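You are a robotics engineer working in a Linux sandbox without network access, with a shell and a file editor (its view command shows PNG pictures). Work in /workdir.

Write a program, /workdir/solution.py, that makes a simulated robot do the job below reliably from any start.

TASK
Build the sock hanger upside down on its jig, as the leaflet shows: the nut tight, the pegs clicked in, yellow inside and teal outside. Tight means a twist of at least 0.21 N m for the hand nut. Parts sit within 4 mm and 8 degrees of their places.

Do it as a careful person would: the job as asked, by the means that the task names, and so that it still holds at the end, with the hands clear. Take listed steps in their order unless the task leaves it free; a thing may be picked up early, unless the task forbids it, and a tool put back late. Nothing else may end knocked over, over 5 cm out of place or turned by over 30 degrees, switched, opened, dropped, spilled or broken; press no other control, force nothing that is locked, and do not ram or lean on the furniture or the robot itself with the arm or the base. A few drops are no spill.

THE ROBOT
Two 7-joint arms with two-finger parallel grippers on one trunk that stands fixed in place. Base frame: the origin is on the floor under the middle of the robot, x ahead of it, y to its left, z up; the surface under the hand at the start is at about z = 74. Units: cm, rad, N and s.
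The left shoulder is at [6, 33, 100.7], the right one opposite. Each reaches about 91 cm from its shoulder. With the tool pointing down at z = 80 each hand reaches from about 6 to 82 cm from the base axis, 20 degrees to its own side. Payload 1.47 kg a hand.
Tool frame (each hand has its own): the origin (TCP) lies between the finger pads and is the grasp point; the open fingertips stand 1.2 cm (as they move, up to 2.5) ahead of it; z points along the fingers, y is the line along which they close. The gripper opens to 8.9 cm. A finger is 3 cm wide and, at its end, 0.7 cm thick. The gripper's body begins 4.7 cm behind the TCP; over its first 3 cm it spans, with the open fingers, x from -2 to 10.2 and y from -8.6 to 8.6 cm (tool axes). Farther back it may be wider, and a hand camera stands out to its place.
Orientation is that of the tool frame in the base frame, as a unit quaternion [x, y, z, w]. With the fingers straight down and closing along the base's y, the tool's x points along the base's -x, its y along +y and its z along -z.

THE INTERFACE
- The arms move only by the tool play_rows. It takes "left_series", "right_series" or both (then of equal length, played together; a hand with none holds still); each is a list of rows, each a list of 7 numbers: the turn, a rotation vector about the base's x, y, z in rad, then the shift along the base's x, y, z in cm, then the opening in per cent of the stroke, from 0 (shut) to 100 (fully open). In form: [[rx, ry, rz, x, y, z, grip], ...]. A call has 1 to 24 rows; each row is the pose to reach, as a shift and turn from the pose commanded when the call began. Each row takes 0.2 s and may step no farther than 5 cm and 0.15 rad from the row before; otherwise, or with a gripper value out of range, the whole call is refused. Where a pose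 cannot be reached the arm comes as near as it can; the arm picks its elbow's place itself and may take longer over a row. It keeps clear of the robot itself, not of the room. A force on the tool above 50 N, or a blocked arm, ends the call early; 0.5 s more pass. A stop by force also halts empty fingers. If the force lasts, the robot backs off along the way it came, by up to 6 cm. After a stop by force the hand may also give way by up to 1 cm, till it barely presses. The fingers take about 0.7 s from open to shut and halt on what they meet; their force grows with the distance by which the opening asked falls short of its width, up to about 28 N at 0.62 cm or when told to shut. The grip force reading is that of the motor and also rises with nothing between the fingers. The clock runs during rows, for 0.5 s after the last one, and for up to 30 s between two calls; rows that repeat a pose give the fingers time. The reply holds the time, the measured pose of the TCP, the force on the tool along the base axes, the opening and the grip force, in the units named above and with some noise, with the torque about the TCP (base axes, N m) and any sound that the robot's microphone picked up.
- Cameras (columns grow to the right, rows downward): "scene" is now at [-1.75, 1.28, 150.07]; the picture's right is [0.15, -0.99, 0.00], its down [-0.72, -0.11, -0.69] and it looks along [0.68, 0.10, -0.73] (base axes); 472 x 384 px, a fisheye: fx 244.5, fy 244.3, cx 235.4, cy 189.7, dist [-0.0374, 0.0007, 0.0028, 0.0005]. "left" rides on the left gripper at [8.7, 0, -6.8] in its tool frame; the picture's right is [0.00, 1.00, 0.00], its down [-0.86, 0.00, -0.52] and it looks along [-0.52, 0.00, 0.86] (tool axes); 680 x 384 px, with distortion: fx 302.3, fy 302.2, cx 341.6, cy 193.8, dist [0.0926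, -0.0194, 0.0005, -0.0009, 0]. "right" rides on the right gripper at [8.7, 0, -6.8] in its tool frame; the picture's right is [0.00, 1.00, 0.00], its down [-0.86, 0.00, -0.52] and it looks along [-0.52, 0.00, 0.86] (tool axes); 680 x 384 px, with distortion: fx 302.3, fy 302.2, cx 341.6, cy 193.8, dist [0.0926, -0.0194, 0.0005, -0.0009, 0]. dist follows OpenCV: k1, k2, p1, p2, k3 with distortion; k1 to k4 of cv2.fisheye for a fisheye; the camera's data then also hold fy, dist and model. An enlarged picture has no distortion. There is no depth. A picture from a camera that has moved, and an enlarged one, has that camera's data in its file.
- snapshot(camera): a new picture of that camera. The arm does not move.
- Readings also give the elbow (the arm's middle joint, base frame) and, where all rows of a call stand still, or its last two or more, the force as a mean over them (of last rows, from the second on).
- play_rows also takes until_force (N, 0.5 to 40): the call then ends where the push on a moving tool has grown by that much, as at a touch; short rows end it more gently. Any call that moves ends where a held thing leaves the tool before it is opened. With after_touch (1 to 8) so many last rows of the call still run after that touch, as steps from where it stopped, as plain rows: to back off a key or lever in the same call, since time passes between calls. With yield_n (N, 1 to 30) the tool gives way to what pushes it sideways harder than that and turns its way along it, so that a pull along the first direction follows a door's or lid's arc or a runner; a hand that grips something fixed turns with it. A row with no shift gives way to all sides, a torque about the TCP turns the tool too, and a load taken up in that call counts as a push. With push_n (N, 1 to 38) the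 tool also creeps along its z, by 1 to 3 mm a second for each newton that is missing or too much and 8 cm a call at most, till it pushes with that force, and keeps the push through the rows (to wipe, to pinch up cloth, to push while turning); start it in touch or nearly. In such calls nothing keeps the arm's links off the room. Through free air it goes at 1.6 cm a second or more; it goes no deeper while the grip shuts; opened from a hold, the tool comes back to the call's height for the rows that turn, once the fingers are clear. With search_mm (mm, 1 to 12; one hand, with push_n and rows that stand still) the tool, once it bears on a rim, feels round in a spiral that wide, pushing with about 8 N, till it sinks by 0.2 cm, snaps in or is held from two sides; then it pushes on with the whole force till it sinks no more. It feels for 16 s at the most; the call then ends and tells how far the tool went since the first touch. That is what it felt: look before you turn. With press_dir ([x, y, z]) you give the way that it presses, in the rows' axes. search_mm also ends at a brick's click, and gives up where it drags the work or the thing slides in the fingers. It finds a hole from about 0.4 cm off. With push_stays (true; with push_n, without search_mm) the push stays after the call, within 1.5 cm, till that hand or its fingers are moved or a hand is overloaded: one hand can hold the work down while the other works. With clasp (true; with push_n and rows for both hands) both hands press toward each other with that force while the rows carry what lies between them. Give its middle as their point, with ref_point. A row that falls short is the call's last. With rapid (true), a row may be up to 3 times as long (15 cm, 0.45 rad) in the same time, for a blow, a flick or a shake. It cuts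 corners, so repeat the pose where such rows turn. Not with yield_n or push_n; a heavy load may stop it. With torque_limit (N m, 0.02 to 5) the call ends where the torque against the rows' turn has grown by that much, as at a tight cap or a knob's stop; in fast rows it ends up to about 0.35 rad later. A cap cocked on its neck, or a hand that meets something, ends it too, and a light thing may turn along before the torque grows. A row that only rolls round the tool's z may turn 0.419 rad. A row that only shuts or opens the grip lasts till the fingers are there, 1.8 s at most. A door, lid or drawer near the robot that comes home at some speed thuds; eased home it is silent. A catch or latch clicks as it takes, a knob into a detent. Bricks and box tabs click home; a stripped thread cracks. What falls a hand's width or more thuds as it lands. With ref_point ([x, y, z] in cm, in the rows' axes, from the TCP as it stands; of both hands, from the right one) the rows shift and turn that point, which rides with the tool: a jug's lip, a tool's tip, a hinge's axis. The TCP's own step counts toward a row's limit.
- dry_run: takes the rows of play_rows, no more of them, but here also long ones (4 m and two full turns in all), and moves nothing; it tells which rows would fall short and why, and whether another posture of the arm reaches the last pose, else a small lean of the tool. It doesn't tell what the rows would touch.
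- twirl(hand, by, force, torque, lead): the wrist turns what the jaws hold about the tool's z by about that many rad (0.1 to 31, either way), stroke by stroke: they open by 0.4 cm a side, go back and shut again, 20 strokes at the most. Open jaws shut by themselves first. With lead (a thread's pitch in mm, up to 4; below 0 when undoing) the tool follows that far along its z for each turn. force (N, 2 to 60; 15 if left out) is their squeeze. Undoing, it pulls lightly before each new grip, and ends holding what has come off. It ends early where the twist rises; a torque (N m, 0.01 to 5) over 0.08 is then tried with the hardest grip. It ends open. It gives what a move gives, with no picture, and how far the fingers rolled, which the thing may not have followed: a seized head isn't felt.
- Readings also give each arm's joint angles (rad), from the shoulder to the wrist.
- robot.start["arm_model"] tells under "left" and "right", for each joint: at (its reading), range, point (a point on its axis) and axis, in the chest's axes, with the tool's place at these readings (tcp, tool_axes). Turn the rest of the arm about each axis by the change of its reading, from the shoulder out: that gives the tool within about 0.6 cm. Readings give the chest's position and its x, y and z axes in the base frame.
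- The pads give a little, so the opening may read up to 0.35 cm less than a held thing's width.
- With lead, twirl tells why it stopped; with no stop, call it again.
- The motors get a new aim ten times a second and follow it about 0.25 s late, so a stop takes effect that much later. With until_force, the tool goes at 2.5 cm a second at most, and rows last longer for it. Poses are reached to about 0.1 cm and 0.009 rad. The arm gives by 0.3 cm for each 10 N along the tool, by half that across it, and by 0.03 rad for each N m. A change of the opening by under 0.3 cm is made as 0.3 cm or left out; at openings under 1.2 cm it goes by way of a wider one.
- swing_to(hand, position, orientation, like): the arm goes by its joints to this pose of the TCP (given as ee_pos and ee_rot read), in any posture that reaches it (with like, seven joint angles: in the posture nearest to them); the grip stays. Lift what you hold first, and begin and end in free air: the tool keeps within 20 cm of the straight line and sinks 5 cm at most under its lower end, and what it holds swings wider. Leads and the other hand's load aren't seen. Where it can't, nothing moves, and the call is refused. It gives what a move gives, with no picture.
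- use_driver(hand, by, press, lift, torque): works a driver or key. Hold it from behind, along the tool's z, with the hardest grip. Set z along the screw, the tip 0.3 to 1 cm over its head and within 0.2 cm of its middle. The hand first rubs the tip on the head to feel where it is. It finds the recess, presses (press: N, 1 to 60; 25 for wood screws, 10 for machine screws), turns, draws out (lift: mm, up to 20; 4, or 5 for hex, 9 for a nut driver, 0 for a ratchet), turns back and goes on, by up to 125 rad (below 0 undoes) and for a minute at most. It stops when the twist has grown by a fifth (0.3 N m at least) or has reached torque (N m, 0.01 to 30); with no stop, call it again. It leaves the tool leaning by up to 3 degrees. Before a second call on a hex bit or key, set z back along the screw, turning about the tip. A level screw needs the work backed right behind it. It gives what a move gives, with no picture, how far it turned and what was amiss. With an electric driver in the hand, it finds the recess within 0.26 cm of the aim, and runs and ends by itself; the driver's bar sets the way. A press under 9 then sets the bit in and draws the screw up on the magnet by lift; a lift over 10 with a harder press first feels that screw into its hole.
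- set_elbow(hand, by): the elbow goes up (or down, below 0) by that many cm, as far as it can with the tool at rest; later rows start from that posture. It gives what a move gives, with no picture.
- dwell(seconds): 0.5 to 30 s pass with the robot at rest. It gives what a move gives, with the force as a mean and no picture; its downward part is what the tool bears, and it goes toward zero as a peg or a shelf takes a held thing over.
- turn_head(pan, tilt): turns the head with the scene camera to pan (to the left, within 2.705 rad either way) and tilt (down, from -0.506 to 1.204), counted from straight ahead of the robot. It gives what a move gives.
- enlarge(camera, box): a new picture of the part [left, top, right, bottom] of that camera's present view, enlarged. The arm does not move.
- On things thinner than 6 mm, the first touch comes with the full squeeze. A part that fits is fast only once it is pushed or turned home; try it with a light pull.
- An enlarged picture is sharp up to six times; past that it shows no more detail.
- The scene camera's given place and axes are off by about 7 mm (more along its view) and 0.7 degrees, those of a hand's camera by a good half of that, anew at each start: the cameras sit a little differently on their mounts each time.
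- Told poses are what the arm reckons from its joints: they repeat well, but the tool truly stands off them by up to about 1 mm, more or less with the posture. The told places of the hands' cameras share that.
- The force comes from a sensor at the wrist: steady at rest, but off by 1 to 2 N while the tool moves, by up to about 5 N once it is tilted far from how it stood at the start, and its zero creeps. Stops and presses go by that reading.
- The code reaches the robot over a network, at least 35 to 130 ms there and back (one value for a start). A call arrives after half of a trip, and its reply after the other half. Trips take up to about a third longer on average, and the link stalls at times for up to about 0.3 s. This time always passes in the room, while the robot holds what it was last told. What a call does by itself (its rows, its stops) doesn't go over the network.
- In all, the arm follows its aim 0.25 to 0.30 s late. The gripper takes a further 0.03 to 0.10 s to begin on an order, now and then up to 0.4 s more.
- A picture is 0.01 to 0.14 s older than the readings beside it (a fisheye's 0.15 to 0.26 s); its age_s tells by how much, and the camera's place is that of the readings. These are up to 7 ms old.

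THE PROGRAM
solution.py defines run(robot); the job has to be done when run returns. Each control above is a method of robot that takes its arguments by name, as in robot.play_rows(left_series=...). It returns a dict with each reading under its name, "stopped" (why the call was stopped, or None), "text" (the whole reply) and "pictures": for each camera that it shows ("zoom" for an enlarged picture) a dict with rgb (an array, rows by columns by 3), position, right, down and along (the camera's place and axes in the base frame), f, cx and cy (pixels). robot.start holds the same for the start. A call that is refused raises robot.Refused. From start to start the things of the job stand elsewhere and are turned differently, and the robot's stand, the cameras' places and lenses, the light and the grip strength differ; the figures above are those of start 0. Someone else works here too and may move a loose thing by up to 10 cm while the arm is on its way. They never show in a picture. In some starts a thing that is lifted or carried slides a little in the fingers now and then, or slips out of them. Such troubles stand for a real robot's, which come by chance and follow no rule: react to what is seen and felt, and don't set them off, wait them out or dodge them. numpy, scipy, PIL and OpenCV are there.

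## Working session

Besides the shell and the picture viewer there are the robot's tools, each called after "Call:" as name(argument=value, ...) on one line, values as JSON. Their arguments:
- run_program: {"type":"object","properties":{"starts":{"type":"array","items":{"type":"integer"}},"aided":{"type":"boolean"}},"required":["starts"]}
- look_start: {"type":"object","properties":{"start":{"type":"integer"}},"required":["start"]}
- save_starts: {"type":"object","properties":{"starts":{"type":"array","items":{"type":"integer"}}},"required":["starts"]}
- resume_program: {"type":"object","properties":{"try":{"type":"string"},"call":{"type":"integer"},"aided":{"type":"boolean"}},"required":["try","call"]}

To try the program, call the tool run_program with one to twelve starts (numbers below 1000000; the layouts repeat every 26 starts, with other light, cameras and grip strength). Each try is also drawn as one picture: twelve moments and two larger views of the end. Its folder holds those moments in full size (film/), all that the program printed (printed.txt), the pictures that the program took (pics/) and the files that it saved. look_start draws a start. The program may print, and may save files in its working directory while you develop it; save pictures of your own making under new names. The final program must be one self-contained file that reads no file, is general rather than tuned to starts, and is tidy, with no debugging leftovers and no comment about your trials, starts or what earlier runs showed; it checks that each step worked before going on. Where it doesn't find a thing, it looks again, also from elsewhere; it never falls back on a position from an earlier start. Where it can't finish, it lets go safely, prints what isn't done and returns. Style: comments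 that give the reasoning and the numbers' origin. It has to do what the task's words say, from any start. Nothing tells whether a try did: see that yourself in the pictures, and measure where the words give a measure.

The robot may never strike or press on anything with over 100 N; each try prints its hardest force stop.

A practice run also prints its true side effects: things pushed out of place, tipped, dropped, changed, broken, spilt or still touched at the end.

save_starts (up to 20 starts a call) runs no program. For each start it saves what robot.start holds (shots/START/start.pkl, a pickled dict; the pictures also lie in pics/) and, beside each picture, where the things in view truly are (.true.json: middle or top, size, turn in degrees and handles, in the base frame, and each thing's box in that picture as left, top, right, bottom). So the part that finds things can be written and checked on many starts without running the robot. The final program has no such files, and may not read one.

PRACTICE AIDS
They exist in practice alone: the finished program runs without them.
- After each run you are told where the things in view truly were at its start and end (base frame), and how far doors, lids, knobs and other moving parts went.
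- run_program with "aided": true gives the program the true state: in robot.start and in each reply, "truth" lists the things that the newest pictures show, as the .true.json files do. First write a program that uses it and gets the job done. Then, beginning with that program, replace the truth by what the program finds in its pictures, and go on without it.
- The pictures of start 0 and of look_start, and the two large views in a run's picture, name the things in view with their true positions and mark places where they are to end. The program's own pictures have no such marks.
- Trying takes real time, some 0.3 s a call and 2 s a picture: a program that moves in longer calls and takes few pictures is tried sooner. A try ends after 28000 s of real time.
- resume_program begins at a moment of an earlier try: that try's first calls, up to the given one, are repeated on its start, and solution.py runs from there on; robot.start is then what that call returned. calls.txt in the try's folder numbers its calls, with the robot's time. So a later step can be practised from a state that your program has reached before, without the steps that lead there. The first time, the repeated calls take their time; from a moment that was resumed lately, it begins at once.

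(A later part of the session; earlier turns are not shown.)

```bash
cd /workdir; cat src/a_head.py src/b_view.py src/c_hand.py
```

```text
"""Builds the sock hanger upside down on its jig: six arms, the locking disc, the hand nut, the yellow and the teal pegs.

Lengths are cm, angles rad, forces N; poses are 4x4 matrices in the base frame unless a name says otherwise.
The hanger's arms are called bars here, to tell them from the robot's arms.
"""
import contextlib
import copy
import functools
import itertools
from collections import namedtuple

import cv2
import numpy as np
from scipy.ndimage import gaussian_filter1d, map_coordinates
from scipy.spatial.transform import Rotation

# ---------------------------------------------------------------- sizes of the kit, measured in its pictures and by touch
TABLE = 74.0
JIG_TOP, JIG_RADIUS, JIG_THICK = 81.68, 15.5, 1.35
JIG_LEG = (11.2, 9.95, 1.55)                         # half its length, how far it stands to the side, half its thickness
HUB_RADIUS = 4.68                                    # of the jig's opening; the hub lies flush in it and can spin
PIN_CIRCLE, PIN_HEIGHT = 2.7, 1.25
RIB_END, RIB_HEIGHT = 4.6, 1.0
STUD_HEIGHT = 4.65
# A bar's frame: origin on its upper face over the pin's hole, x toward the sockets.
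BAR_FROM, BAR_TO, BAR_WIDTH, BAR_HEIGHT = -0.65, 13.05, 1.2, 1.4
SOCKET = {'yellow': 5.8, 'teal': 11.8}
PIN_HOLE_RADIUS, SOCKET_RADIUS, RING_RADIUS = 0.385, 0.3, 0.52
# The disc's and the nut's frames: origin in the middle of the upper face.
DISC_RADIUS, DISC_PLATE, DISC_HEIGHT, BOSS_RADIUS, DISC_BORE = 4.4, 0.4, 1.6, 1.5, 0.55
NUT_RADIUS, NUT_WIDTH, NUT_HEIGHT, NUT_BORE = 1.57, 3.3, 1.4, 0.52       # the radius is the mean, the width is over its lobes
# A peg's frame: origin at the stem's tip, z up the peg, x across its two levers.
PEG_HEIGHT, PEG_THICK, PEG_PLUG = 7.3, 1.2, 0.8
PEG_IN_RACK = TABLE + 0.7
RACK_PITCH, RACK_SIZE = (4.5, 4.2), (12.8, 15.8, 1.5)
# The leaflet's frame: origin in the middle of its front foot, x toward its back.
LEAFLET_WIDTH, LEAFLET_HEIGHT, LEAFLET_SETBACK, LEAFLET_DEPTH = 42.0, 26.6, 14.1, 19.0

# ---------------------------------------------------------------- the robot, from its description and its arm model
STROKE = 8.9
UPPER_ARM, FOREARM, WRIST_OFFSET, WRIST_TO_TCP = 29.77, 35.12, 7.6, 24.68
FINGERS_DOWN = np.diag([-1.0, 1.0, -1.0, 1.0])
CAMERA_MOUNT = np.array([[0, -0.8559, -0.5171, 8.7], [1, 0, 0, 0], [0, -0.5171, 0.8559, -6.84], [0, 0, 0, 1]])
UP = np.array([0.0, 0.0, 1.0])


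class Trouble(Exception):
    """A step did not work out; the caller tidies up, looks again and tries anew."""


class DeadEnd(Trouble):
    """A trouble that another try would not mend."""


# ---------------------------------------------------------------- poses
def shift(x=0.0, y=0.0, z=0.0):
    pose = np.eye(4)
    pose[:3, 3] = x, y, z
    return pose


def turn(x=0.0, y=0.0, z=0.0):
    pose = np.eye(4)
    pose[:3, :3] = Rotation.from_rotvec([x, y, z]).as_matrix()
    return pose


def nudge(six):
    """A small change of pose: a shift, then a turn."""
    return shift(*six[:3]) @ turn(*six[3:6])


def shifts(offsets):
    poses = np.tile(np.eye(4), (len(offsets), 1, 1))
    poses[:, :3, 3] = offsets
    return poses


def turns(vectors):
    poses = np.tile(np.eye(4), (len(vectors), 1, 1))
    poses[:, :3, :3] = Rotation.from_rotvec(vectors).as_matrix()
    return poses


def inverse(pose):
    return np.linalg.inv(pose)


def carry(pose, points):
    """Points given in a pose's frame, in the frame that the pose is given in; takes stacks of poses too."""
    return np.asarray(points, float) @ np.swapaxes(pose[..., :3, :3], -1, -2) + pose[..., None, :3, 3]


def unit(vectors):
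    return vectors / np.maximum(np.linalg.norm(vectors, axis=-1, keepdims=True), 1e-9)


def heading(pose):
    return np.arctan2(pose[1, 0], pose[0, 0])


def turn_between(start, end):
    return Rotation.from_matrix(end[:3, :3] @ start[:3, :3].T).as_rotvec()


def distance(a, b):
    return float(np.linalg.norm(a[:3, 3] - b[:3, 3]))


def near(a, b, shift_within, turn_within):
    return distance(a, b) < shift_within and np.linalg.norm(turn_between(a, b)) < turn_within


def spokes(count):
    angles = np.arange(count) * 2 * np.pi / count
    return np.stack([np.cos(angles), np.sin(angles), np.zeros(count)], 1)


def grid(*axes):
    return np.array(list(itertools.product(*axes)), float)


def sheet(middle, half, cell):
    """A level square of points round middle: x grows with the row, y with the column."""
    steps = cell * np.arange(-round(half / cell), round(half / cell) + 1)
    return np.asarray(middle, float) + np.stack(np.meshgrid(steps, steps, [0.0], indexing='ij'), -1)[:, :, 0]


def line(start, end, spacing=1.0):
    start, end = np.asarray(start, float), np.asarray(end, float)
    return np.linspace(start, end, int(np.ceil(np.linalg.norm(end - start) / spacing)) + 1)


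# ---------------------------------------------------------------- pictures
class View:
    """A picture and the camera that took it; a hand's picture also keeps the tool's pose."""

    def __init__(self, picture, tool=None, mount=None, opening=STROKE):
        self.rgb = np.asarray(picture['rgb'], np.float32)
        self.logs = np.moveaxis(np.log(self.rgb + 10), -1, 0).copy()
        self.channels = {}
        self.focal = np.array([picture['f'], picture.get('fy', picture['f'])], float)
        self.centre = np.array([picture['cx'], picture['cy']], float)
        self.fisheye = picture.get('model') == 'fisheye'
        self.dist = np.array(picture.get('dist', np.zeros(5)), float)
        self.pose = np.eye(4)
        self.pose[:3, :3] = Rotation.from_matrix(np.column_stack([picture[k] for k in ('right', 'down', 'along')])).as_matrix()
        self.pose[:3, 3] = picture['position']
        self.tool, self.hidden = None, np.zeros(self.rgb.shape[:2], np.float32)
        if tool is not None:
            # The camera's axes are told to more digits than the tool's, and they ride with it.
            self.tool = self.pose @ inverse(CAMERA_MOUNT)
            self.tool[:3, 3] = tool[:3, 3]
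            self.pose = self.tool @ mount
            self.hidden = self.cover([carry(self.tool, piece) for piece in finger_pieces(opening)])

    @property
    def eye(self):
        return self.pose[:3, 3]

    def project(self, points, camera=None):
        """Pixels of points; far outside the picture for what lies behind or beside the lens."""
        camera = self.pose if camera is None else camera
        local = (np.asarray(points, float) - camera[:3, 3]) @ camera[:3, :3]
        flat = local[..., :2] / np.maximum(local[..., 2:], 1e-3)
        square = np.maximum((flat ** 2).sum(-1, keepdims=True), 1e-12)
        if self.fisheye:
            angle = np.arctan(np.sqrt(square))
            bent = flat * angle * np.polyval([*self.dist[::-1], 1.0], angle ** 2) / np.sqrt(square)
        else:
            k1, k2, p1, p2, k3 = self.dist
            square = np.minimum(square, 3.0)         # the lens polynomial folds back beyond the picture's corners
            x, y = flat[..., :1], flat[..., 1:]
            bent = flat * (1 + k1 * square + k2 * square ** 2 + k3 * square ** 3) + np.concatenate(
                [2 * p1 * x * y + p2 * (square + 2 * x * x), p1 * (square + 2 * y * y) + 2 * p2 * x * y], -1)
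        return np.where(local[..., 2:] > 0.1, bent * self.focal + self.centre, -1e4)

    def inside(self, pixels, border=1.0):
        height, width = self.rgb.shape[:2]
        return ((pixels >= border) & (pixels <= [width - 1 - border, height - 1 - border])).all(-1)

    def shows(self, points):
        """Which points are in the picture and not hidden."""
        pixels = self.project(points)
        return self.inside(pixels, 2) & (self.sample(self.hidden, pixels) == 0)

    def cover(self, pieces):
        """A mask of the picture: 1 where these convex pieces lie, each given by its corners."""
        mask = np.zeros(self.rgb.shape[:2], np.float32)
        for piece in pieces:
            # Lines between all corners are drawn in short steps, since the lens bends them and some pass behind it.
            pairs = piece[np.array(list(itertools.combinations(range(len(piece)), 2)))] if len(piece) <= 8 else piece[:, None]
            points = np.linspace(pairs[:, 0], pairs[:, -1], 25 if len(piece) <= 8 else 1).reshape(-1, 3)
            pixels = self.project(points[(points - self.eye) @ self.pose[:3, 2] > 1.0])
            if len(pixels) > 2:
                cv2.fillConvexPoly(mask, cv2.convexHull(np.clip(pixels, -2e4, 2e4).round().astype(np.int32)), 1.0)
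        return mask

    def behind(self, pieces, border=2):
        """The same picture, with what lies behind these pieces counted as hidden, as what is behind the fingers is."""
        view = copy.copy(self)
        view.hidden = np.maximum(self.hidden, cv2.dilate(self.cover(pieces), np.ones((2 * border + 1,) * 2)))
        return view

    def tint(self, name):
        """From 0 to 1, how much each pixel has this colour; by ratios to green, which shade leaves alone.

        Glare draws every colour toward grey, so the borders lie close to those of the wood and the table.
        """
        red, green, blue = self.logs
        warm, cool = red - green, blue - green
        margins = {'blue': lambda: np.minimum(cool - 0.2, cool - warm - 0.45) / 0.15,
                   'red': lambda: (warm + 0.75 * cool - 0.3) / 0.2,
                   'yellow': lambda: (-cool - 1.3 * abs(warm - 0.05) - 0.6) / 0.2,
                   'teal': lambda: np.minimum(-warm - 0.42, 0.18 - cool) / 0.2,
                   'wood': lambda: np.minimum(np.minimum(warm - 0.04, 0.7 - warm) / 0.06, np.minimum(-cool - 0.2, cool + 1.1) / 0.1),
                   'table': lambda: np.minimum(np.minimum(-warm - 0.04, warm + 0.5) / 0.08, (0.15 - cool) / 0.1)}
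        if name not in self.channels:
            self.channels[name] = np.clip(0.5 + margins[name](), 0, 1)
        return self.channels[name]

    def mixed(self, mix):
        if mix not in self.channels:
            self.channels[mix] = self.rgb @ np.float32(mix)
        return self.channels[mix]

    @staticmethod
    def sample(channel, pixels):
        return map_coordinates(channel, [pixels[..., 1], pixels[..., 0]], order=1, mode='constant')

    def read(self, channel, points):
        return self.sample(channel, self.project(points))

    def plan(self, channel, points):
        """A channel laid out on a level grid of points, and where the picture shows them."""
        pixels = self.project(points).astype(np.float32)
        shown = self.inside(pixels) & (cv2.remap(self.hidden, pixels, None, cv2.INTER_LINEAR) == 0)
        return cv2.remap(channel, pixels, None, cv2.INTER_LINEAR), shown


class Edge:
    """Sample points on an edge of a part; going outward over it, the given mix of red, green and blue rises."""

    def __init__(self, points, along, outward, mix):
        self.points = np.asarray(points, float)
        self.along = np.broadcast_to(along, self.points.shape)
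        self.outward = np.broadcast_to(outward, self.points.shape)
        self.mix = tuple(mix)

    @classmethod
    def circle(cls, centre, radius, mix, count=48):
        rays = spokes(count)
        return cls(np.asarray(centre) + radius * rays, np.cross(UP, rays), rays, mix)

    @classmethod
    def straight(cls, start, end, outward, mix, spacing=0.2):
        return cls(line(start, end, spacing), unit(np.subtract(end, start, dtype=float)), outward, mix)

    def only(self, keep):
        return Edge(self.points[keep], self.along[keep], self.outward[keep], self.mix)

    def moved(self, pose):
        return Edge(carry(pose, self.points), self.along @ pose[:3, :3].T, self.outward @ pose[:3, :3].T, self.mix)

    def find(self, view, pose, span, least=12.0):
        """Searches across the edge, span cm either way, for a step of at least so many grey levels.

        Gives the model points that have one, the pixels where it is, the normals there, and cm per pixel.
        """
        points = carry(pose, self.points)
        pixels = view.project(points)
        along = unit(view.project(carry(pose, self.points + 0.02 * self.along)) - pixels)
        normals = along[:, ::-1] * [1, -1]
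        outward = view.project(carry(pose, self.points + 0.02 * self.outward)) - pixels
        normals = normals * np.sign((outward * normals).sum(1))[:, None]
        scale = np.linalg.norm(points - view.eye, axis=1) / view.focal[0]
        reach = max(3.0, span / np.median(scale)) if len(scale) else 3.0
        steps = np.arange(-reach - 2, reach + 2.01, 0.5)
        track = pixels[:, None] + normals[:, None] * steps[:, None]
        profile = view.sample(view.mixed(self.mix), np.clip(track, 0, np.array(view.rgb.shape[1::-1]) - 1))
        slope = 8 * gaussian_filter1d(profile, 2.0, axis=1, order=1)          # about the height of a sharp step
        best = slope.argmax(1)
        rows, peak = np.arange(len(best)), np.clip(best, 1, len(steps) - 2)
        before, top, after = slope[rows, peak - 1], slope[rows, peak], slope[rows, peak + 1]
        offset = steps[peak] + 0.25 * (before - after) / np.minimum(before - 2 * top + after, -1e-6)
        found = pixels + normals * offset[:, None]
        good = view.shows(points) & view.inside(found, 2) & (top > least) & (abs(offset) < reach + 1)
        return self.points[good], found[good], normals[good], scale[good]


def solve(misses, values, spread, noise):
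    """Robust Gauss-Newton. spread is each unknown's prior about zero; misses much larger than noise count for little."""
    values, count = np.array(values, float), len(spread)
    for _ in range(6):
        miss = misses(values)
        slopes = np.column_stack([(misses(values + 1e-4 * np.eye(count)[k]) - miss) / 1e-4 for k in range(count)])
        weights = 1 / (noise ** 2 + miss ** 2) / 6    # neighbouring samples share their errors, so six count as one
        prior = np.diag(1 / np.square(spread))
        values -= np.linalg.solve(slopes.T @ (slopes * weights[:, None]) + prior, slopes.T @ (weights * miss) + prior @ values)
    return values


def fit(views, edges, pose, spread, spans, frame=None):
    """Moves a thing's pose till its edges lie on those in the pictures; edges(view, pose) lists what a view can show.

    spread is the shift and turn to be expected in the given frame, by default along the base's axes at the pose.
    Gives the pose, and for each kind of edge that is in view the share of its samples that lie on a step.
    """
    frame = shift(*pose[:3, 3]) if frame is None else frame
    local, six = inverse(frame) @ pose, np.zeros(6)
    for span in spans:
        seen, place = [], frame @ nudge(six) @ local
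        for view in views:
            for index, edge in enumerate(edges(view, place)):
                seen.append((view, index, view.shows(carry(place, edge.points)).sum(), *edge.find(view, place, span)))
        if sum(len(item[3]) for item in seen) < 10:
            return pose, np.zeros(1)

        def misses(values):
            moved = frame @ nudge(values) @ local
            return [((view.project(carry(moved, points)) - found) * normals).sum(1) * scale
< truncated lines 322-347 >
..._DEPTH, LEAFLET_WIDTH / 2, LEAFLET_HEIGHT))
        self.foot, self.normal = pose[:3, 3], pose[:3, :3] @ unit(np.array([-LEAFLET_HEIGHT, 0, LEAFLET_SETBACK]))

    def gap(self, points):
        """It topples at a touch and its place is known less well than the jig's, so it counts 0.5 cm larger."""
        return np.maximum(super().gap(points), (points - self.foot) @ self.normal) - 0.5


class Drum:
    """An upright cylinder."""

    def __init__(self, centre, radius, low, high):
        self.middle, self.half = np.array([centre[0], centre[1], (low + high) / 2]), np.array([radius, (high - low) / 2])
        self.size = np.linalg.norm(self.half)

    def gap(self, points):
        local = points - self.middle
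        over = np.stack([np.hypot(local[..., 0], local[..., 1]), abs(local[..., 2])], -1) - self.half
        return np.linalg.norm(np.maximum(over, 0), axis=-1) + np.minimum(over.max(-1), 0)


def clearance(points, solids):
    """For each point, the gap to the nearest solid, or to the table, which fingertips may come 0.15 cm nearer to."""
    gap = np.minimum(points[..., 2] - TABLE + 0.15, 5.0)
    low, high = points.reshape(-1, 3).min(0), points.reshape(-1, 3).max(0)
    for solid in solids:
        if np.linalg.norm(solid.middle - np.clip(solid.middle, low, high)) < solid.size + 5.0:
            close = ((points - solid.middle) ** 2).sum(-1) < (solid.size + 5.0) ** 2
            gap[close] = np.minimum(gap[close], solid.gap(points[close]))
    return gap


def tip_ahead(opening):
    """How far the fingertips stand ahead of the TCP: they swing on links 5.47 cm long, farthest out at 1.8 cm open."""
    return 2.52 - 5.47 + np.sqrt(5.47 ** 2 - (opening / 2 - 0.9) ** 2)


@functools.lru_cache(maxsize=None)
def hand_points(opening):
    """Points on the hand's skin in the tool frame, from its side views, and the gap that each has to keep."""
    side, tip = opening / 2, tip_ahead(opening)
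    knuckle, elbow = (side + 1.75, tip - 4.6), (5.3 + 0.38 * opening, -4.1 - 0.035 * opening ** 2)
    finger = np.vstack([grid(np.linspace(-1.5, 1.5, 5), [side + 0.1, side + 0.78], [tip, tip - 1, tip - 2.5, tip - 4]),
                        grid([-0.9, 0, 0.9], [side + 1.35], [tip - 1, tip - 2.2, tip - 3.4])])
    link = np.vstack([line((x, *start), (x, *end)) for x in (-0.9, 0.9)
                      for start, end in ((knuckle, elbow), (elbow, (5.1, -9.0)))])
    body = [grid([-half, 0, half] if z > -5 else [-half, half], np.linspace(-5.15, 5.15, 8), [z])
            for z, half in ((-4.7, 2.1), (-6.2, 2.3), (-8, 2.6), (-10, 2.9), (-12.5, 3.3), (-15.5, 3.75))]
    body += [grid([-1.5, 0, 1.5], [-5.15, 5.15], [-6.2, -8, -10, -12.5, -15.5]),
             grid([-5.5, -4.3], [-1.6, 0, 1.6], [-8, -10, -12])]                       # the box on the hand's back
    body += [line((start[0], y, start[1]), (end[0], y, end[1]), 1.3) for y in (-1.3, 0, 1.3)
             for start, end in (((7.3, -7.4), (9.5, -6.2)), ((9.5, -6.2), (11, -8.8)), ((3.6, -11.5), (7.3, -8.8)))]  # camera
    body += [radius * spokes(12) + [0, 0, z] for radius, z in ((5.4, -17), (6, -21), (7, -25), (7, -30))]   # wrist
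    parts = [finger, finger * [1, -1, 1], link, link * [1, -1, 1], np.vstack(body)]
    return np.vstack(parts), np.concatenate([np.full(len(part), gap) for part, gap in zip(parts, (0.22, 0.22, 0.35, 0.35, 0.45))])


def finger_pieces(opening):
    """What the hand's camera sees of the fingers, as convex pieces in the tool frame, a little enlarged."""
    side, tip = opening / 2, tip_ahead(opening)
    pieces = [grid([-1.55, 1.55], [side - 0.08, side + 0.85], [tip + 0.1, tip - 5.0]),
              grid([-1.1, 1.1], [side, side + 1.45], [tip - 0.8, tip - 5.0]),
              np.vstack([grid([-1.2, 1.2], [side + 0.3, side + 2.4], [tip - 3.4]), grid([-1.2, 1.2], [side + 1.5, 5.9 + 0.38 * opening], [-5.5])])]
    return pieces + [piece * [1, -1, 1] for piece in pieces]


# A wide open finger's outline: the pad's tip and far side, the finger's tip and back, and its rib; y counts from the pad.
FINGER_EDGES = [Edge.straight(np.multiply(start, [1, side, 1]), np.multiply(end, [1, side, 1]), np.multiply(outward, [1, side, 1]), (0.5, 0.5, 0.5), 0.12)
                .moved(shift(y=side * (STROKE - 0.01) / 2)) for side in (-1, 1) for start, end, outward in (
                    ((1.1, 0, 1.03), (-1.1, 0, 1.03), (0, 0, 1)), ((-1.45, 0, 0.5), (-1.45, 0, -2.2), (-1, 0, 0)),
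                    ((1.5, 0.3, 1.02), (1.5, 0.6, 1.02), (0, 0, 1)), ((1.5, 0.76, 0.7), (1.5, 0.76, -0.6), (0, 1, 0)),
                    ((0.9, 1.3, -1.3), (0.9, 1.3, -2.3), (0, 1, 0)))]


def room_for(poses, opening, solids):
    """For each tool pose, by how much the hand keeps more than its gaps."""
    points, gaps = hand_points(round(opening, 1))
    return (clearance(carry(poses, points), solids) - gaps).min(-1)


# ---------------------------------------------------------------- a hand
class Hand:
    def __init__(self, robot, side):
        self.robot, self.side = robot, side
        self.sign = 1 if side == 'left' else -1
        self.shoulder = np.add(robot.start['chest position'], robot.start['arm_model'][side]['point'][1])
        self.mount, self.parked, self.sag = CAMERA_MOUNT, False, 0.0
        self.clicked = False
        self.take_up(None)
        self.note(robot.start)
        self.opening = self.width                    # as asked for; width is as read

    def call(self, control, **arguments):
        try:
            return self.note(getattr(self.robot, control)(**arguments))
        except self.robot.Refused as refusal:
            raise Trouble(f'the robot refused a move: {refusal}') from refusal

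    def note(self, reply):
        self.reply = reply
        self.pose = shift(*reply[self.side + '_ee_pos']) @ shift(z=-self.sag)
        self.pose[:3, :3] = Rotation.from_quat(reply[self.side + '_ee_rot']).as_matrix()
        self.width = reply[self.side + '_grip_width']
        self.joints = np.array(reply[self.side + '_joint angles'])
        self.force = np.array(reply.get(self.side + '_mean force', reply[self.side + '_contact_force']), float)
        self.twist = reply[self.side + '_ft_torque'][2]
        self.clicked |= 'snap' in str(reply.get('heard'))
        return reply

    def take_up(self, kind, held=None, span=0.0):
        """Notes what the fingers hold: its kind, its pose in the tool frame and its width between them."""
        self.kind, self.held, self.span = kind, held, span
        self.load = carry(held, kind.skin) if kind else np.zeros((0, 3))

    def correct_height(self, view, sag):
        """The tool truly stands a millimetre or two off its told height; this takes in what a picture shows of that."""
        self.sag += sag
        for pose in (self.pose, view.pose, view.tool):
            pose[2, 3] -= sag

    # ---- reach
    def posture(self, poses):
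        """For each tool pose, the span from the shoulder to the wrist, and the spin from where the last joint ends.

        That joint cannot turn the camera past the forearm; an elbow that leans moves that place by up to 0.4 rad.
        """
        axis = poses[..., :3, 2]
        back = self.shoulder - (poses[..., :3, 3] - WRIST_TO_TCP * axis)
        along = (back * axis).sum(-1)
        across = back - along[..., None] * axis
        spin = np.arctan2((np.cross(poses[..., :3, 0], unit(across)) * axis).sum(-1), (poses[..., :3, 0] * unit(across)).sum(-1))
        return np.hypot(np.linalg.norm(across, axis=-1) - WRIST_OFFSET, along), spin % (2 * np.pi)

    def slack(self, poses):
        """For each tool pose, the cm that the arm has to spare with its elbow up; below zero it is out of reach."""
        span, spin = self.posture(poses)
        return np.minimum(np.minimum(UPPER_ARM + FOREARM - span, span - 15.0), 30 * (np.pi - 0.5 - abs(spin - np.pi)))

    def effort(self, start, end):
        """A cost for the time that it takes from poses to poses."""
        return 0.01 * np.linalg.norm(end[..., :3, 3] - start[..., :3, 3], axis=-1) + 0.12 * abs(self.posture(end)[1] - self.posture(start)[1])

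    def coordinates(self, pose):
        """Range, bearing and height from the shoulder, the tool's lean, and its spin from the last joint's end."""
        x, y = pose[:2, 3] - self.shoulder[:2]
        bearing = np.arctan2(y, x)
        normal = np.cross(-UP, pose[:3, 2])
        lean = unit(normal) * np.arccos(np.clip(-pose[2, 2], -1, 1))
        spin = heading(turn(*-lean) @ pose @ FINGERS_DOWN) - bearing
        return np.array([np.hypot(x, y), bearing, pose[2, 3], *lean[:2], spin % (2 * np.pi)])

    def pose_at(self, coordinates):
        reach, bearing, z, lean_x, lean_y, spin = coordinates
        place = shift(*(self.shoulder[:2] + reach * np.array([np.cos(bearing), np.sin(bearing)])), z)
        return place @ turn(lean_x, lean_y) @ turn(z=spin + bearing) @ FINGERS_DOWN

    # ---- moves
    def rows(self, poses):
        return [[*map(float, turn_between(self.pose, pose)), *map(float, pose[:3, 3] - self.pose[:3, 3]),
                 float(np.clip(100 * self.opening / STROKE, 0, 100))] for pose in poses]

    def play(self, poses, **options):
        """Plays poses as rows, twenty to a call so that no call turns by half a turn; ends at the first stop."""
        for first in range(0, len(poses), 20):
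            if self.call('play_rows', **{self.side + '_series': self.rows(poses[first:first + 20])}, **options)['stopped']:
                break
        return self.reply['stopped']

    def move(self, goal, step=2.0, rest=0, **options):
        """Goes in a straight line, step cm to a row."""
        twist, way = turn_between(self.pose, goal), goal[:3, 3] - self.pose[:3, 3]
        count = int(max(1, np.ceil(np.linalg.norm(way) / step), np.ceil(np.linalg.norm(twist) / 0.12)))
        poses = []
        for part in np.arange(1, count + 1) / count:
            poses.append(turn(*twist * part) @ self.pose)
            poses[-1][:3, 3] = self.pose[:3, 3] + way * part
        return self.play(poses + [goal] * rest, **options)

    def feel(self, goal, force, step=0.5):
        """Goes slowly, and stops where it meets something."""
        return self.move(goal, step, until_force=force)

    def grip(self, opening):
        self.opening = opening
        return self.play([self.pose] * 2)

    def holds(self, width):
        """The pads give, so the opening may read 0.35 cm under a held thing's width."""
        return self.opening == 0 and width - 0.45 < self.width < width + 0.35

    def route(self, goal, solids):
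        """The lowest way to a pose that the arm reaches and that keeps 1.5 cm more than the hand's gaps, else the best."""
        start, end = self.coordinates(self.pose), self.coordinates(goal)
        points, gaps = hand_points(round(max(self.opening, self.width), 1))
        points, gaps = np.vstack([points, self.load]), np.r_[gaps, np.zeros(len(self.load))]
        best = (-np.inf, None)
        for rise, draw in sorted(grid([0, 3, 6, 10, 14, 19, 25], [0, 3, 7, 12, 18]).tolist(), key=sum):
            corners = [start, start.copy(), end.copy(), end]
            for corner in corners[1:3]:
                corner[0] = min(corner[0], max(start[0], end[0], 55.0) - draw)
                corner[2] = max(corner[2], min(start[2], end[2]) + rise)
            poses = []
            for a, b in zip(corners, corners[1:]):
                length = np.hypot(np.hypot(b[0] - a[0], max(a[0], b[0]) * (b[1] - a[1])), b[2] - a[2])
                angle = np.linalg.norm([b[3] - a[3], b[4] - a[4], b[5] - a[5] + b[1] - a[1]])
                count = int(np.ceil(max(length / 4.0, angle / 0.125) - 0.01))
                poses += [self.pose_at(a + (b - a) * k / (2 * count)) for k in range(1, 2 * count + 1)]
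            poses = np.array([self.pose] + poses)
            room, slack = (clearance(carry(poses, points), solids) - gaps).min(1), self.slack(poses)
            # Near its two ends the way need only be as free as those are.
            ends = [np.linalg.norm(poses[:, :3, 3] - poses[k, :3, 3], axis=1) for k in (0, -1)]
            need = np.minimum(1.5, np.minimum(room[0] + 0.1 * ends[0], room[-1] + 0.1 * ends[1]) - 0.05)
            merit = min((room - need).min(), slack.min() - min(0.5, slack[0], slack[-1]) + 0.1)
            if merit >= 0:
                return list(poses[2::2])
            if (room >= np.minimum(need, 0.2)).all() and merit > best[0]:
                best = merit, list(poses[2::2])
        if best[0] < -1.5:
            raise Trouble('no free way')
        return best[1]

    def travel(self, goal, solids):
        """The repeated last row lets the arm come to rest before a picture is taken."""
        stopped = self.play(self.route(goal, solids) + [goal])
        if not stopped:
            self.raise_elbow()
        if not stopped and not near(self.pose, goal, 0.3, 0.03):
            stopped = self.move(goal, rest=1)
        if stopped or distance(self.pose, goal) > 0.6:
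            raise Trouble(stopped or 'a pose is out of reach')

    def raise_elbow(self):
        """The arm lets its elbow drift to the side, which costs reach and shifts the last joint's end."""
        wrist = self.pose[:3, 3] - WRIST_TO_TCP * self.pose[:3, 2]
        if abs((self.reply[self.side + '_elbow'] - self.shoulder) @ unit(np.cross(UP, wrist - self.shoulder))) > 9:
            self.call('set_elbow', hand=self.side, by=20)

    @property
    def wound_up(self):
        """Whether the shoulder's first and third joints have turned against each other, toward their ends."""
        return abs(self.joints[2]) > 1.5

    def unwind(self):
        """Only at the parking place, since the tool may swing 20 cm wide; the angles are those of a flat posture there."""
        with contextlib.suppress(Trouble):
            self.call('swing_to', hand=self.side, position=self.reply[self.side + '_ee_pos'],
                      orientation=self.reply[self.side + '_ee_rot'], like=[-1.0, -0.5, 0.0, 2.27, 0.0, 1.4, float(self.joints[6])])

    # ---- pictures
    def look(self):
        return View(self.robot.snapshot(camera=self.side)['pictures'][self.side], self.pose, self.mount, self.width)

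    def calibrate(self):
        """Finds how the camera truly sits on the hand, by the dark outline of the wide open fingers; gives the view, or None."""
        picture = self.robot.snapshot(camera=self.side)['pictures'][self.side]
        view = View(picture)
        view.pose = CAMERA_MOUNT
        # The mounts are said to be off by about 0.4 cm, more along the view, and 0.4 degrees.
        seen, shares = fit([view], lambda view, pose: FINGER_EDGES, np.eye(4), [0.25, 0.25, 0.45, 0.005, 0.005, 0.005],
                           (1.0, 0.4, 0.15, 0.08), CAMERA_MOUNT)
        if shares.mean() < 0.7:
            return None
        self.mount = inverse(seen) @ CAMERA_MOUNT
        return View(picture, self.pose, self.mount, self.width)
```

```bash
cd /workdir; sed -n 183,197p src/b_view.py; sed -n 1,22p src/c_hand.py; cat src/d_parts.py src/e_jig.py
```

```text
        if sum(len(item[3]) for item in seen) < 10:
            return pose, np.zeros(1)

        def misses(values):
            moved = frame @ nudge(values) @ local
            return [((view.project(carry(moved, points)) - found) * normals).sum(1) * scale
                    for view, _, _, points, found, normals, scale in seen]

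        six = solve(lambda values: np.concatenate(misses(values)), six, np.maximum(spread, 1e-5), span / 4)
    kinds = [item[1] for item in seen]
    wanted = np.bincount(kinds, [item[2] for item in seen])
    met = np.bincount(kinds, [(abs(miss) < max(span, 0.12)).sum() for miss in misses(six)])
    return frame @ nudge(six) @ local, (met / np.maximum(wanted, 1))[wanted >= min(8, wanted.max())]


# ---------------------------------------------------------------- what the hand must keep clear of
class Box:
    def __init__(self, pose, low, high):
        self.pose = pose @ shift(*np.add(low, high) / 2)
        self.half = np.subtract(high, low) / 2
        self.middle, self.size = self.pose[:3, 3], np.linalg.norm(self.half)

    def gap(self, points):
        over = abs((points - self.middle) @ self.pose[:3, :3]) - self.half
        return np.linalg.norm(np.maximum(over, 0), axis=-1) + np.minimum(over.max(-1), 0)


class Easel(Box):
    """The leaflet: a box with its front cut back along the printed face."""

    def __init__(self, pose):
        super().__init__(pose, (0, -LEAFLET_WIDTH / 2, 0), (LEAFLET_DEPTH, LEAFLET_WIDTH / 2, LEAFLET_HEIGHT))
        self.foot, self.normal = pose[:3, 3], pose[:3, :3] @ unit(np.array([-LEAFLET_HEIGHT, 0, LEAFLET_SETBACK]))

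    def gap(self, points):
        """It topples at a touch and its place is known less well than the jig's, so it counts 0.5 cm larger."""
        return np.maximum(super().gap(points), (points - self.foot) @ self.normal) - 0.5
# ---------------------------------------------------------------- the loose parts
def barrel(radius, low, high, count=24):
    return np.vstack([radius * spokes(count) + z * UP for z in (low, high)])


def rounded_box(low, high, cut):
    corners, middle = grid(*zip(low, high)), np.add(low, high) / 2
    return np.vstack([corners - cut * np.sign(corners - middle) * (1 - axis) for axis in np.eye(3)])


def prism(*corners):
    """A piece of a peg, from its outline in x and z."""
    return np.array([(x, y, z) for x, z in corners for y in (-PEG_THICK / 2, PEG_THICK / 2)])


class Kind:
    """A part's shape and looks.

    pieces are convex, each given by its corners. Going outward over the part's outline the mix of red, green and blue
    rises. face is points that show its colour from any side. circles are the edges of holes and rings in its upper face. pinches are the ways to take it, each as the
    point between the pads, the line along which they close, the width, how far the tips reach below it, and a cost.
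    """

    def __init__(self, name, tint, mix, pieces, face, circles, pinches, spacing=0.2):
        self.name, self.tint, self.mix, self.pieces, self.circles, self.pinches = name, tint, mix, pieces, circles, pinches
        self.face, self.spacing = face, spacing
        self.corners = np.vstack(pieces)
        self.low, self.high = self.corners.min(0), self.corners.max(0)
        self.middle = (self.low + self.high) / 2
        spine = np.eye(3)[np.argmax(self.high - self.low)] * np.max(self.high - self.low) / 2
        self.spine = line(self.middle - 0.9 * spine, self.middle + 0.9 * spine, 0.6)
        self.skin = np.vstack([self.corners, self.spine])

    def at(self, pose):
        return [carry(pose, piece) for piece in self.pieces]

    def outline(self, view, pose):
        eye = carry(inverse(pose), [view.eye])[0]
        axes = pose[:3, :3].T @ view.pose[:3, :3]
        points, along, inner = [], [], []
        for piece in self.pieces:
            local = (piece - eye) @ axes
            hull = piece[cv2.convexHull((local[:, :2] / np.maximum(local[:, 2:], 0.1)).astype(np.float32), returnPoints=False)[:, 0]]
            sides = np.roll(hull, -1, 0) - hull
            reach = np.r_[0, np.cumsum(np.linalg.norm(sides, axis=1))]
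            marks = np.arange(self.spacing / 2, reach[-1], self.spacing)
            which = np.searchsorted(reach, marks) - 1
            along.append(unit(sides[which]))
            points.append(hull[which] + along[-1] * (marks - reach[which])[:, None])
            inner.append(points[-1] - piece.mean(0))
        points, along, inner = np.vstack(points), np.vstack(along), np.vstack(inner)
        outward = unit(np.cross(along, points - eye))
        outward *= np.sign((outward * inner).sum(1))[:, None]
        beyond = points + outward * 2.5 * np.linalg.norm(points - eye, axis=1)[:, None] / view.focal[0]
        return Edge(points, along, outward, self.mix).only(view.read(view.cover(self.at(pose)), carry(pose, beyond)) < 0.5)

    def edges(self, view, pose):
        facing = unit(view.eye - carry(pose, [self.middle])[0]) @ pose[:3, 2] > 0.3
        return [self.outline(view, pose)] + (self.circles if facing else [])

    def resting(self, point, turned, level):
        """The pose, turned so, with its middle over the point and its lowest corner on the level."""
        pose = turned @ shift(*-self.middle)
        return shift(point[0], point[1], level - carry(pose, self.corners)[:, 2].min()) @ pose


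X, Y = np.eye(3)[:2]
RINGS = {'yellow': Edge.circle((SOCKET['yellow'], 0, 0), RING_RADIUS, (0, 0, 1), 24),
         'teal': Edge.circle((SOCKET['teal'], 0, 0), RING_RADIUS, (1, 0, 0), 24)}
# A bar is best held just outside the hub's ribs: near the hole, so that a push on the pin has little leverage on the grip.
BAR = Kind('bar', None, (-0.7, 0, -0.7), [rounded_box((BAR_FROM, -BAR_WIDTH / 2, -BAR_HEIGHT), (BAR_TO, BAR_WIDTH / 2, 0), 0.12)],
           line(X, 11 * X), [Edge.circle((0, 0, 0), PIN_HOLE_RADIUS, (1, 0, 0), 24), *RINGS.values()],
           [((x, 0, -BAR_HEIGHT / 2), axis, width, 0.4, 0.12 * abs(x - 4.5))
            for x in np.arange(0.5, 13) for axis, width in ((Y, BAR_WIDTH), (UP, BAR_HEIGHT))], spacing=0.5)
DISC = Kind('disc', 'blue', (0.7, 0, -0.7),
            [barrel(DISC_RADIUS, -DISC_HEIGHT, DISC_PLATE - DISC_HEIGHT, 48), barrel(BOSS_RADIUS, -DISC_HEIGHT, 0)],
            barrel(3.6, -1.3, -1.2, 12), [Edge.circle((0, 0, 0), DISC_BORE, (0, 0, 1), 24)],
            [((0, 0, -0.7), axis, 2 * BOSS_RADIUS, 0.3, 0) for axis in spokes(24)[:12]], spacing=0.4)
NUT = Kind('nut', 'red', (-0.7, 0.7, 0), [barrel(NUT_RADIUS, -NUT_HEIGHT, 0)],
           barrel(1.1, -0.7, 0, 12), [Edge.circle((0, 0, 0), NUT_BORE, (1, 0, 0), 24)],
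           [((0, 0, -NUT_HEIGHT / 2), axis, NUT_WIDTH, 0.4, 0) for axis in spokes(24)[:12]])
# Plug, collar, rod, the two levers, and the jaws with their nearly parallel waist.
PEG_PIECES = [barrel(0.275, 0, PEG_PLUG, 12), barrel(0.55, PEG_PLUG, 1.3, 16), barrel(0.18, 1.3, 4.4, 8),
              *[prism((side * 0.92, 1.78), (side * 0.7, 1.75), (side * 0.28, 4.45), (side * 0.61, 4.45)) for side in (-1, 1)],
              prism((-0.61, 4.4), (-0.57, 6.0), (-0.3, PEG_HEIGHT), (0.3, PEG_HEIGHT), (0.57, 6.0), (0.61, 4.4))]
PEG_PINCHES = [((0, 0, 5.6), Y, PEG_THICK, 1.0, 0), ((0, 0, 4.9), Y, PEG_THICK, 1.0, 1.5), ((0, 0, 5.6), X, 1.2, 1.0, 6)]
PEGS = {tint: Kind(tint + ' peg', tint, mix, PEG_PIECES, line(2.2 * UP, 6.8 * UP, 0.3), [], PEG_PINCHES)
        for tint, mix in (('yellow', (-0.4, 0, 1)), ('teal', (1, -0.6, 0)))}


class Part:
    """A part and where it is; range is how far the camera was that saw it there."""

    def __init__(self, kind, pose, range=0.0):
        self.kind, self.pose, self.range = kind, pose, range

    @property
    def middle(self):
        return carry(self.pose, [self.kind.middle])[0]

    @property
    def upright(self):
        return self.pose[2, 2] > 0.9

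    def pieces(self):
        return self.kind.at(self.pose)

    def solids(self):
        if self.kind in (DISC, NUT) and self.upright:
            return [Drum(piece.mean(0), np.ptp(piece[:, 0]) / 2, piece[:, 2].min(), piece[:, 2].max()) for piece in self.pieces()]
        return [Box(self.pose, self.kind.low, self.kind.high)]


# ---------------------------------------------------------------- finding the jig and the leaflet
def ring_mean(image, inner, outer):
    """The mean of an image over a ring round each cell; radii in cells."""
    reach = np.linalg.norm(sheet((0, 0, 0), outer, 1), axis=-1)
    kernel = ((reach >= inner) & (reach <= outer)).astype(np.float32)
    return cv2.filter2D(image, -1, kernel / kernel.sum(), borderType=cv2.BORDER_CONSTANT)


def spot_hub(view):
    """The hub is the blue spot with wood all round it; the disc and the leaflet's drawings have none."""
    cell, points = 0.5, sheet((55, 0, JIG_TOP + 0.5), 70, 0.5)
    blue, wood = (view.plan(view.tint(name), points)[0] for name in ('blue', 'wood'))
    score = ring_mean(blue, 0, HUB_RADIUS / cell) * ring_mean(wood, 6.5 / cell, 14 / cell)
    if score.max() < 0.35:
        return None
    return np.r_[points.reshape(-1, 3)[score.argmax(), :2], JIG_TOP]


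def leaflet_face(across, up):
    """Points of the leaflet's printed face, across from its middle and up its slope."""
    slope = unit(np.array([LEAFLET_SETBACK, 0, LEAFLET_HEIGHT]))
    return np.asarray(across)[..., None] * [0, 1, 0] + np.asarray(up)[..., None] * slope


def leaflet_edges(view, pose):
    """Its foot and the lower part of its sides, where the green table lies behind them."""
    half, mix = LEAFLET_WIDTH / 2, (-2.0, 1.6, 0)
    return [Edge.straight(leaflet_face(-half, 0), leaflet_face(half, 0), leaflet_face(0, -1), mix, 0.5)] + [
        Edge.straight(leaflet_face(side * half, 1), leaflet_face(side * half, 14), (0, side, 0), mix, 0.4) for side in (-1, 1)]


def spot_leaflet(view, hub):
    """Tries places behind the jig for the one with table all round the face's lower half and none on it."""
    half = LEAFLET_WIDTH / 2
    table = np.where(view.cover([hub + JIG_RADIUS * 1.05 * spokes(24)]) > 0, 0.5, view.tint('table'))

    def border(offset):
        sides = [leaflet_face(np.full(8, side * (half + offset)), np.linspace(1.5, 12, 8)) for side in (-1, 1)]
        return np.vstack([leaflet_face(np.linspace(1 - half, half - 1, 22), np.full(22, -offset))] + sides)

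    best = np.array([hub[0] + 22, hub[1], 0.0])
    for step, counts in ((1.5, (12, 14, 10)), (0.5, (4, 4, 4))):
        trials = best + grid(*[np.arange(-count, count + 1) for count in counts]) * [step, step, step / 25]
        poses = np.tile(shift(z=TABLE), (len(trials), 1, 1))
        poses[:, :2, 3], poses[:, :3, :3] = trials[:, :2], Rotation.from_rotvec(trials[:, 2:] * UP).as_matrix()
        score = sum(np.sign(offset) * view.read(table, carry(poses, border(offset * step))).mean(1) for offset in (-2, -0.7, 0.7, 2)) / 2
        best = trials[score.argmax()]
    return poses[score.argmax()] if score.max() > 0.15 else None


HUB_RIM = Edge.circle((0, 0, 0), HUB_RADIUS, (1, 0, 0), 72)
JIG_RIM = Edge.circle((0, 0, 0), JIG_RADIUS, (-3, 3, 0), 160)


def rims(view, pose):
    """The edge of the jig's opening, and that of its plate where the plate's side is turned away."""
    outward = ((carry(pose, JIG_RIM.points) - view.eye) * (JIG_RIM.outward @ pose[:3, :3].T)).sum(1) > 0
    return [edge.only(view.shows(carry(pose, edge.points))) for edge in (HUB_RIM, JIG_RIM.only(outward))]


def hub_heading(view, centre):
    """The heading of one of the six pins: pins and ribs are the only places where the blue plate is not plain."""
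    marks = np.vstack([grid([3.8, 4.0, 4.2, 4.4], [-0.9, -0.7, 0.7, 0.9], [0.3, 0.6, 0.9]),
                       barrel(0.3, 0.4, PIN_HEIGHT - 0.15, 12) + PIN_CIRCLE * X])
    angles = np.arange(720) * np.pi / 360
    blue = cv2.GaussianBlur(view.logs[2], (0, 0), 0.04 * view.focal[0] / np.linalg.norm(view.eye - centre))
    steep = np.hypot(*np.gradient(blue)) * cv2.erode((view.tint('blue') > 0.5).astype(np.float32), np.ones((7, 7)))
    score = view.read(steep, carry(shift(*centre) @ turns(angles[:, None] * UP), marks)).mean(1)
    return angles[gaussian_filter1d(score.reshape(6, 120).sum(0), 3, mode='wrap').argmax()]
```

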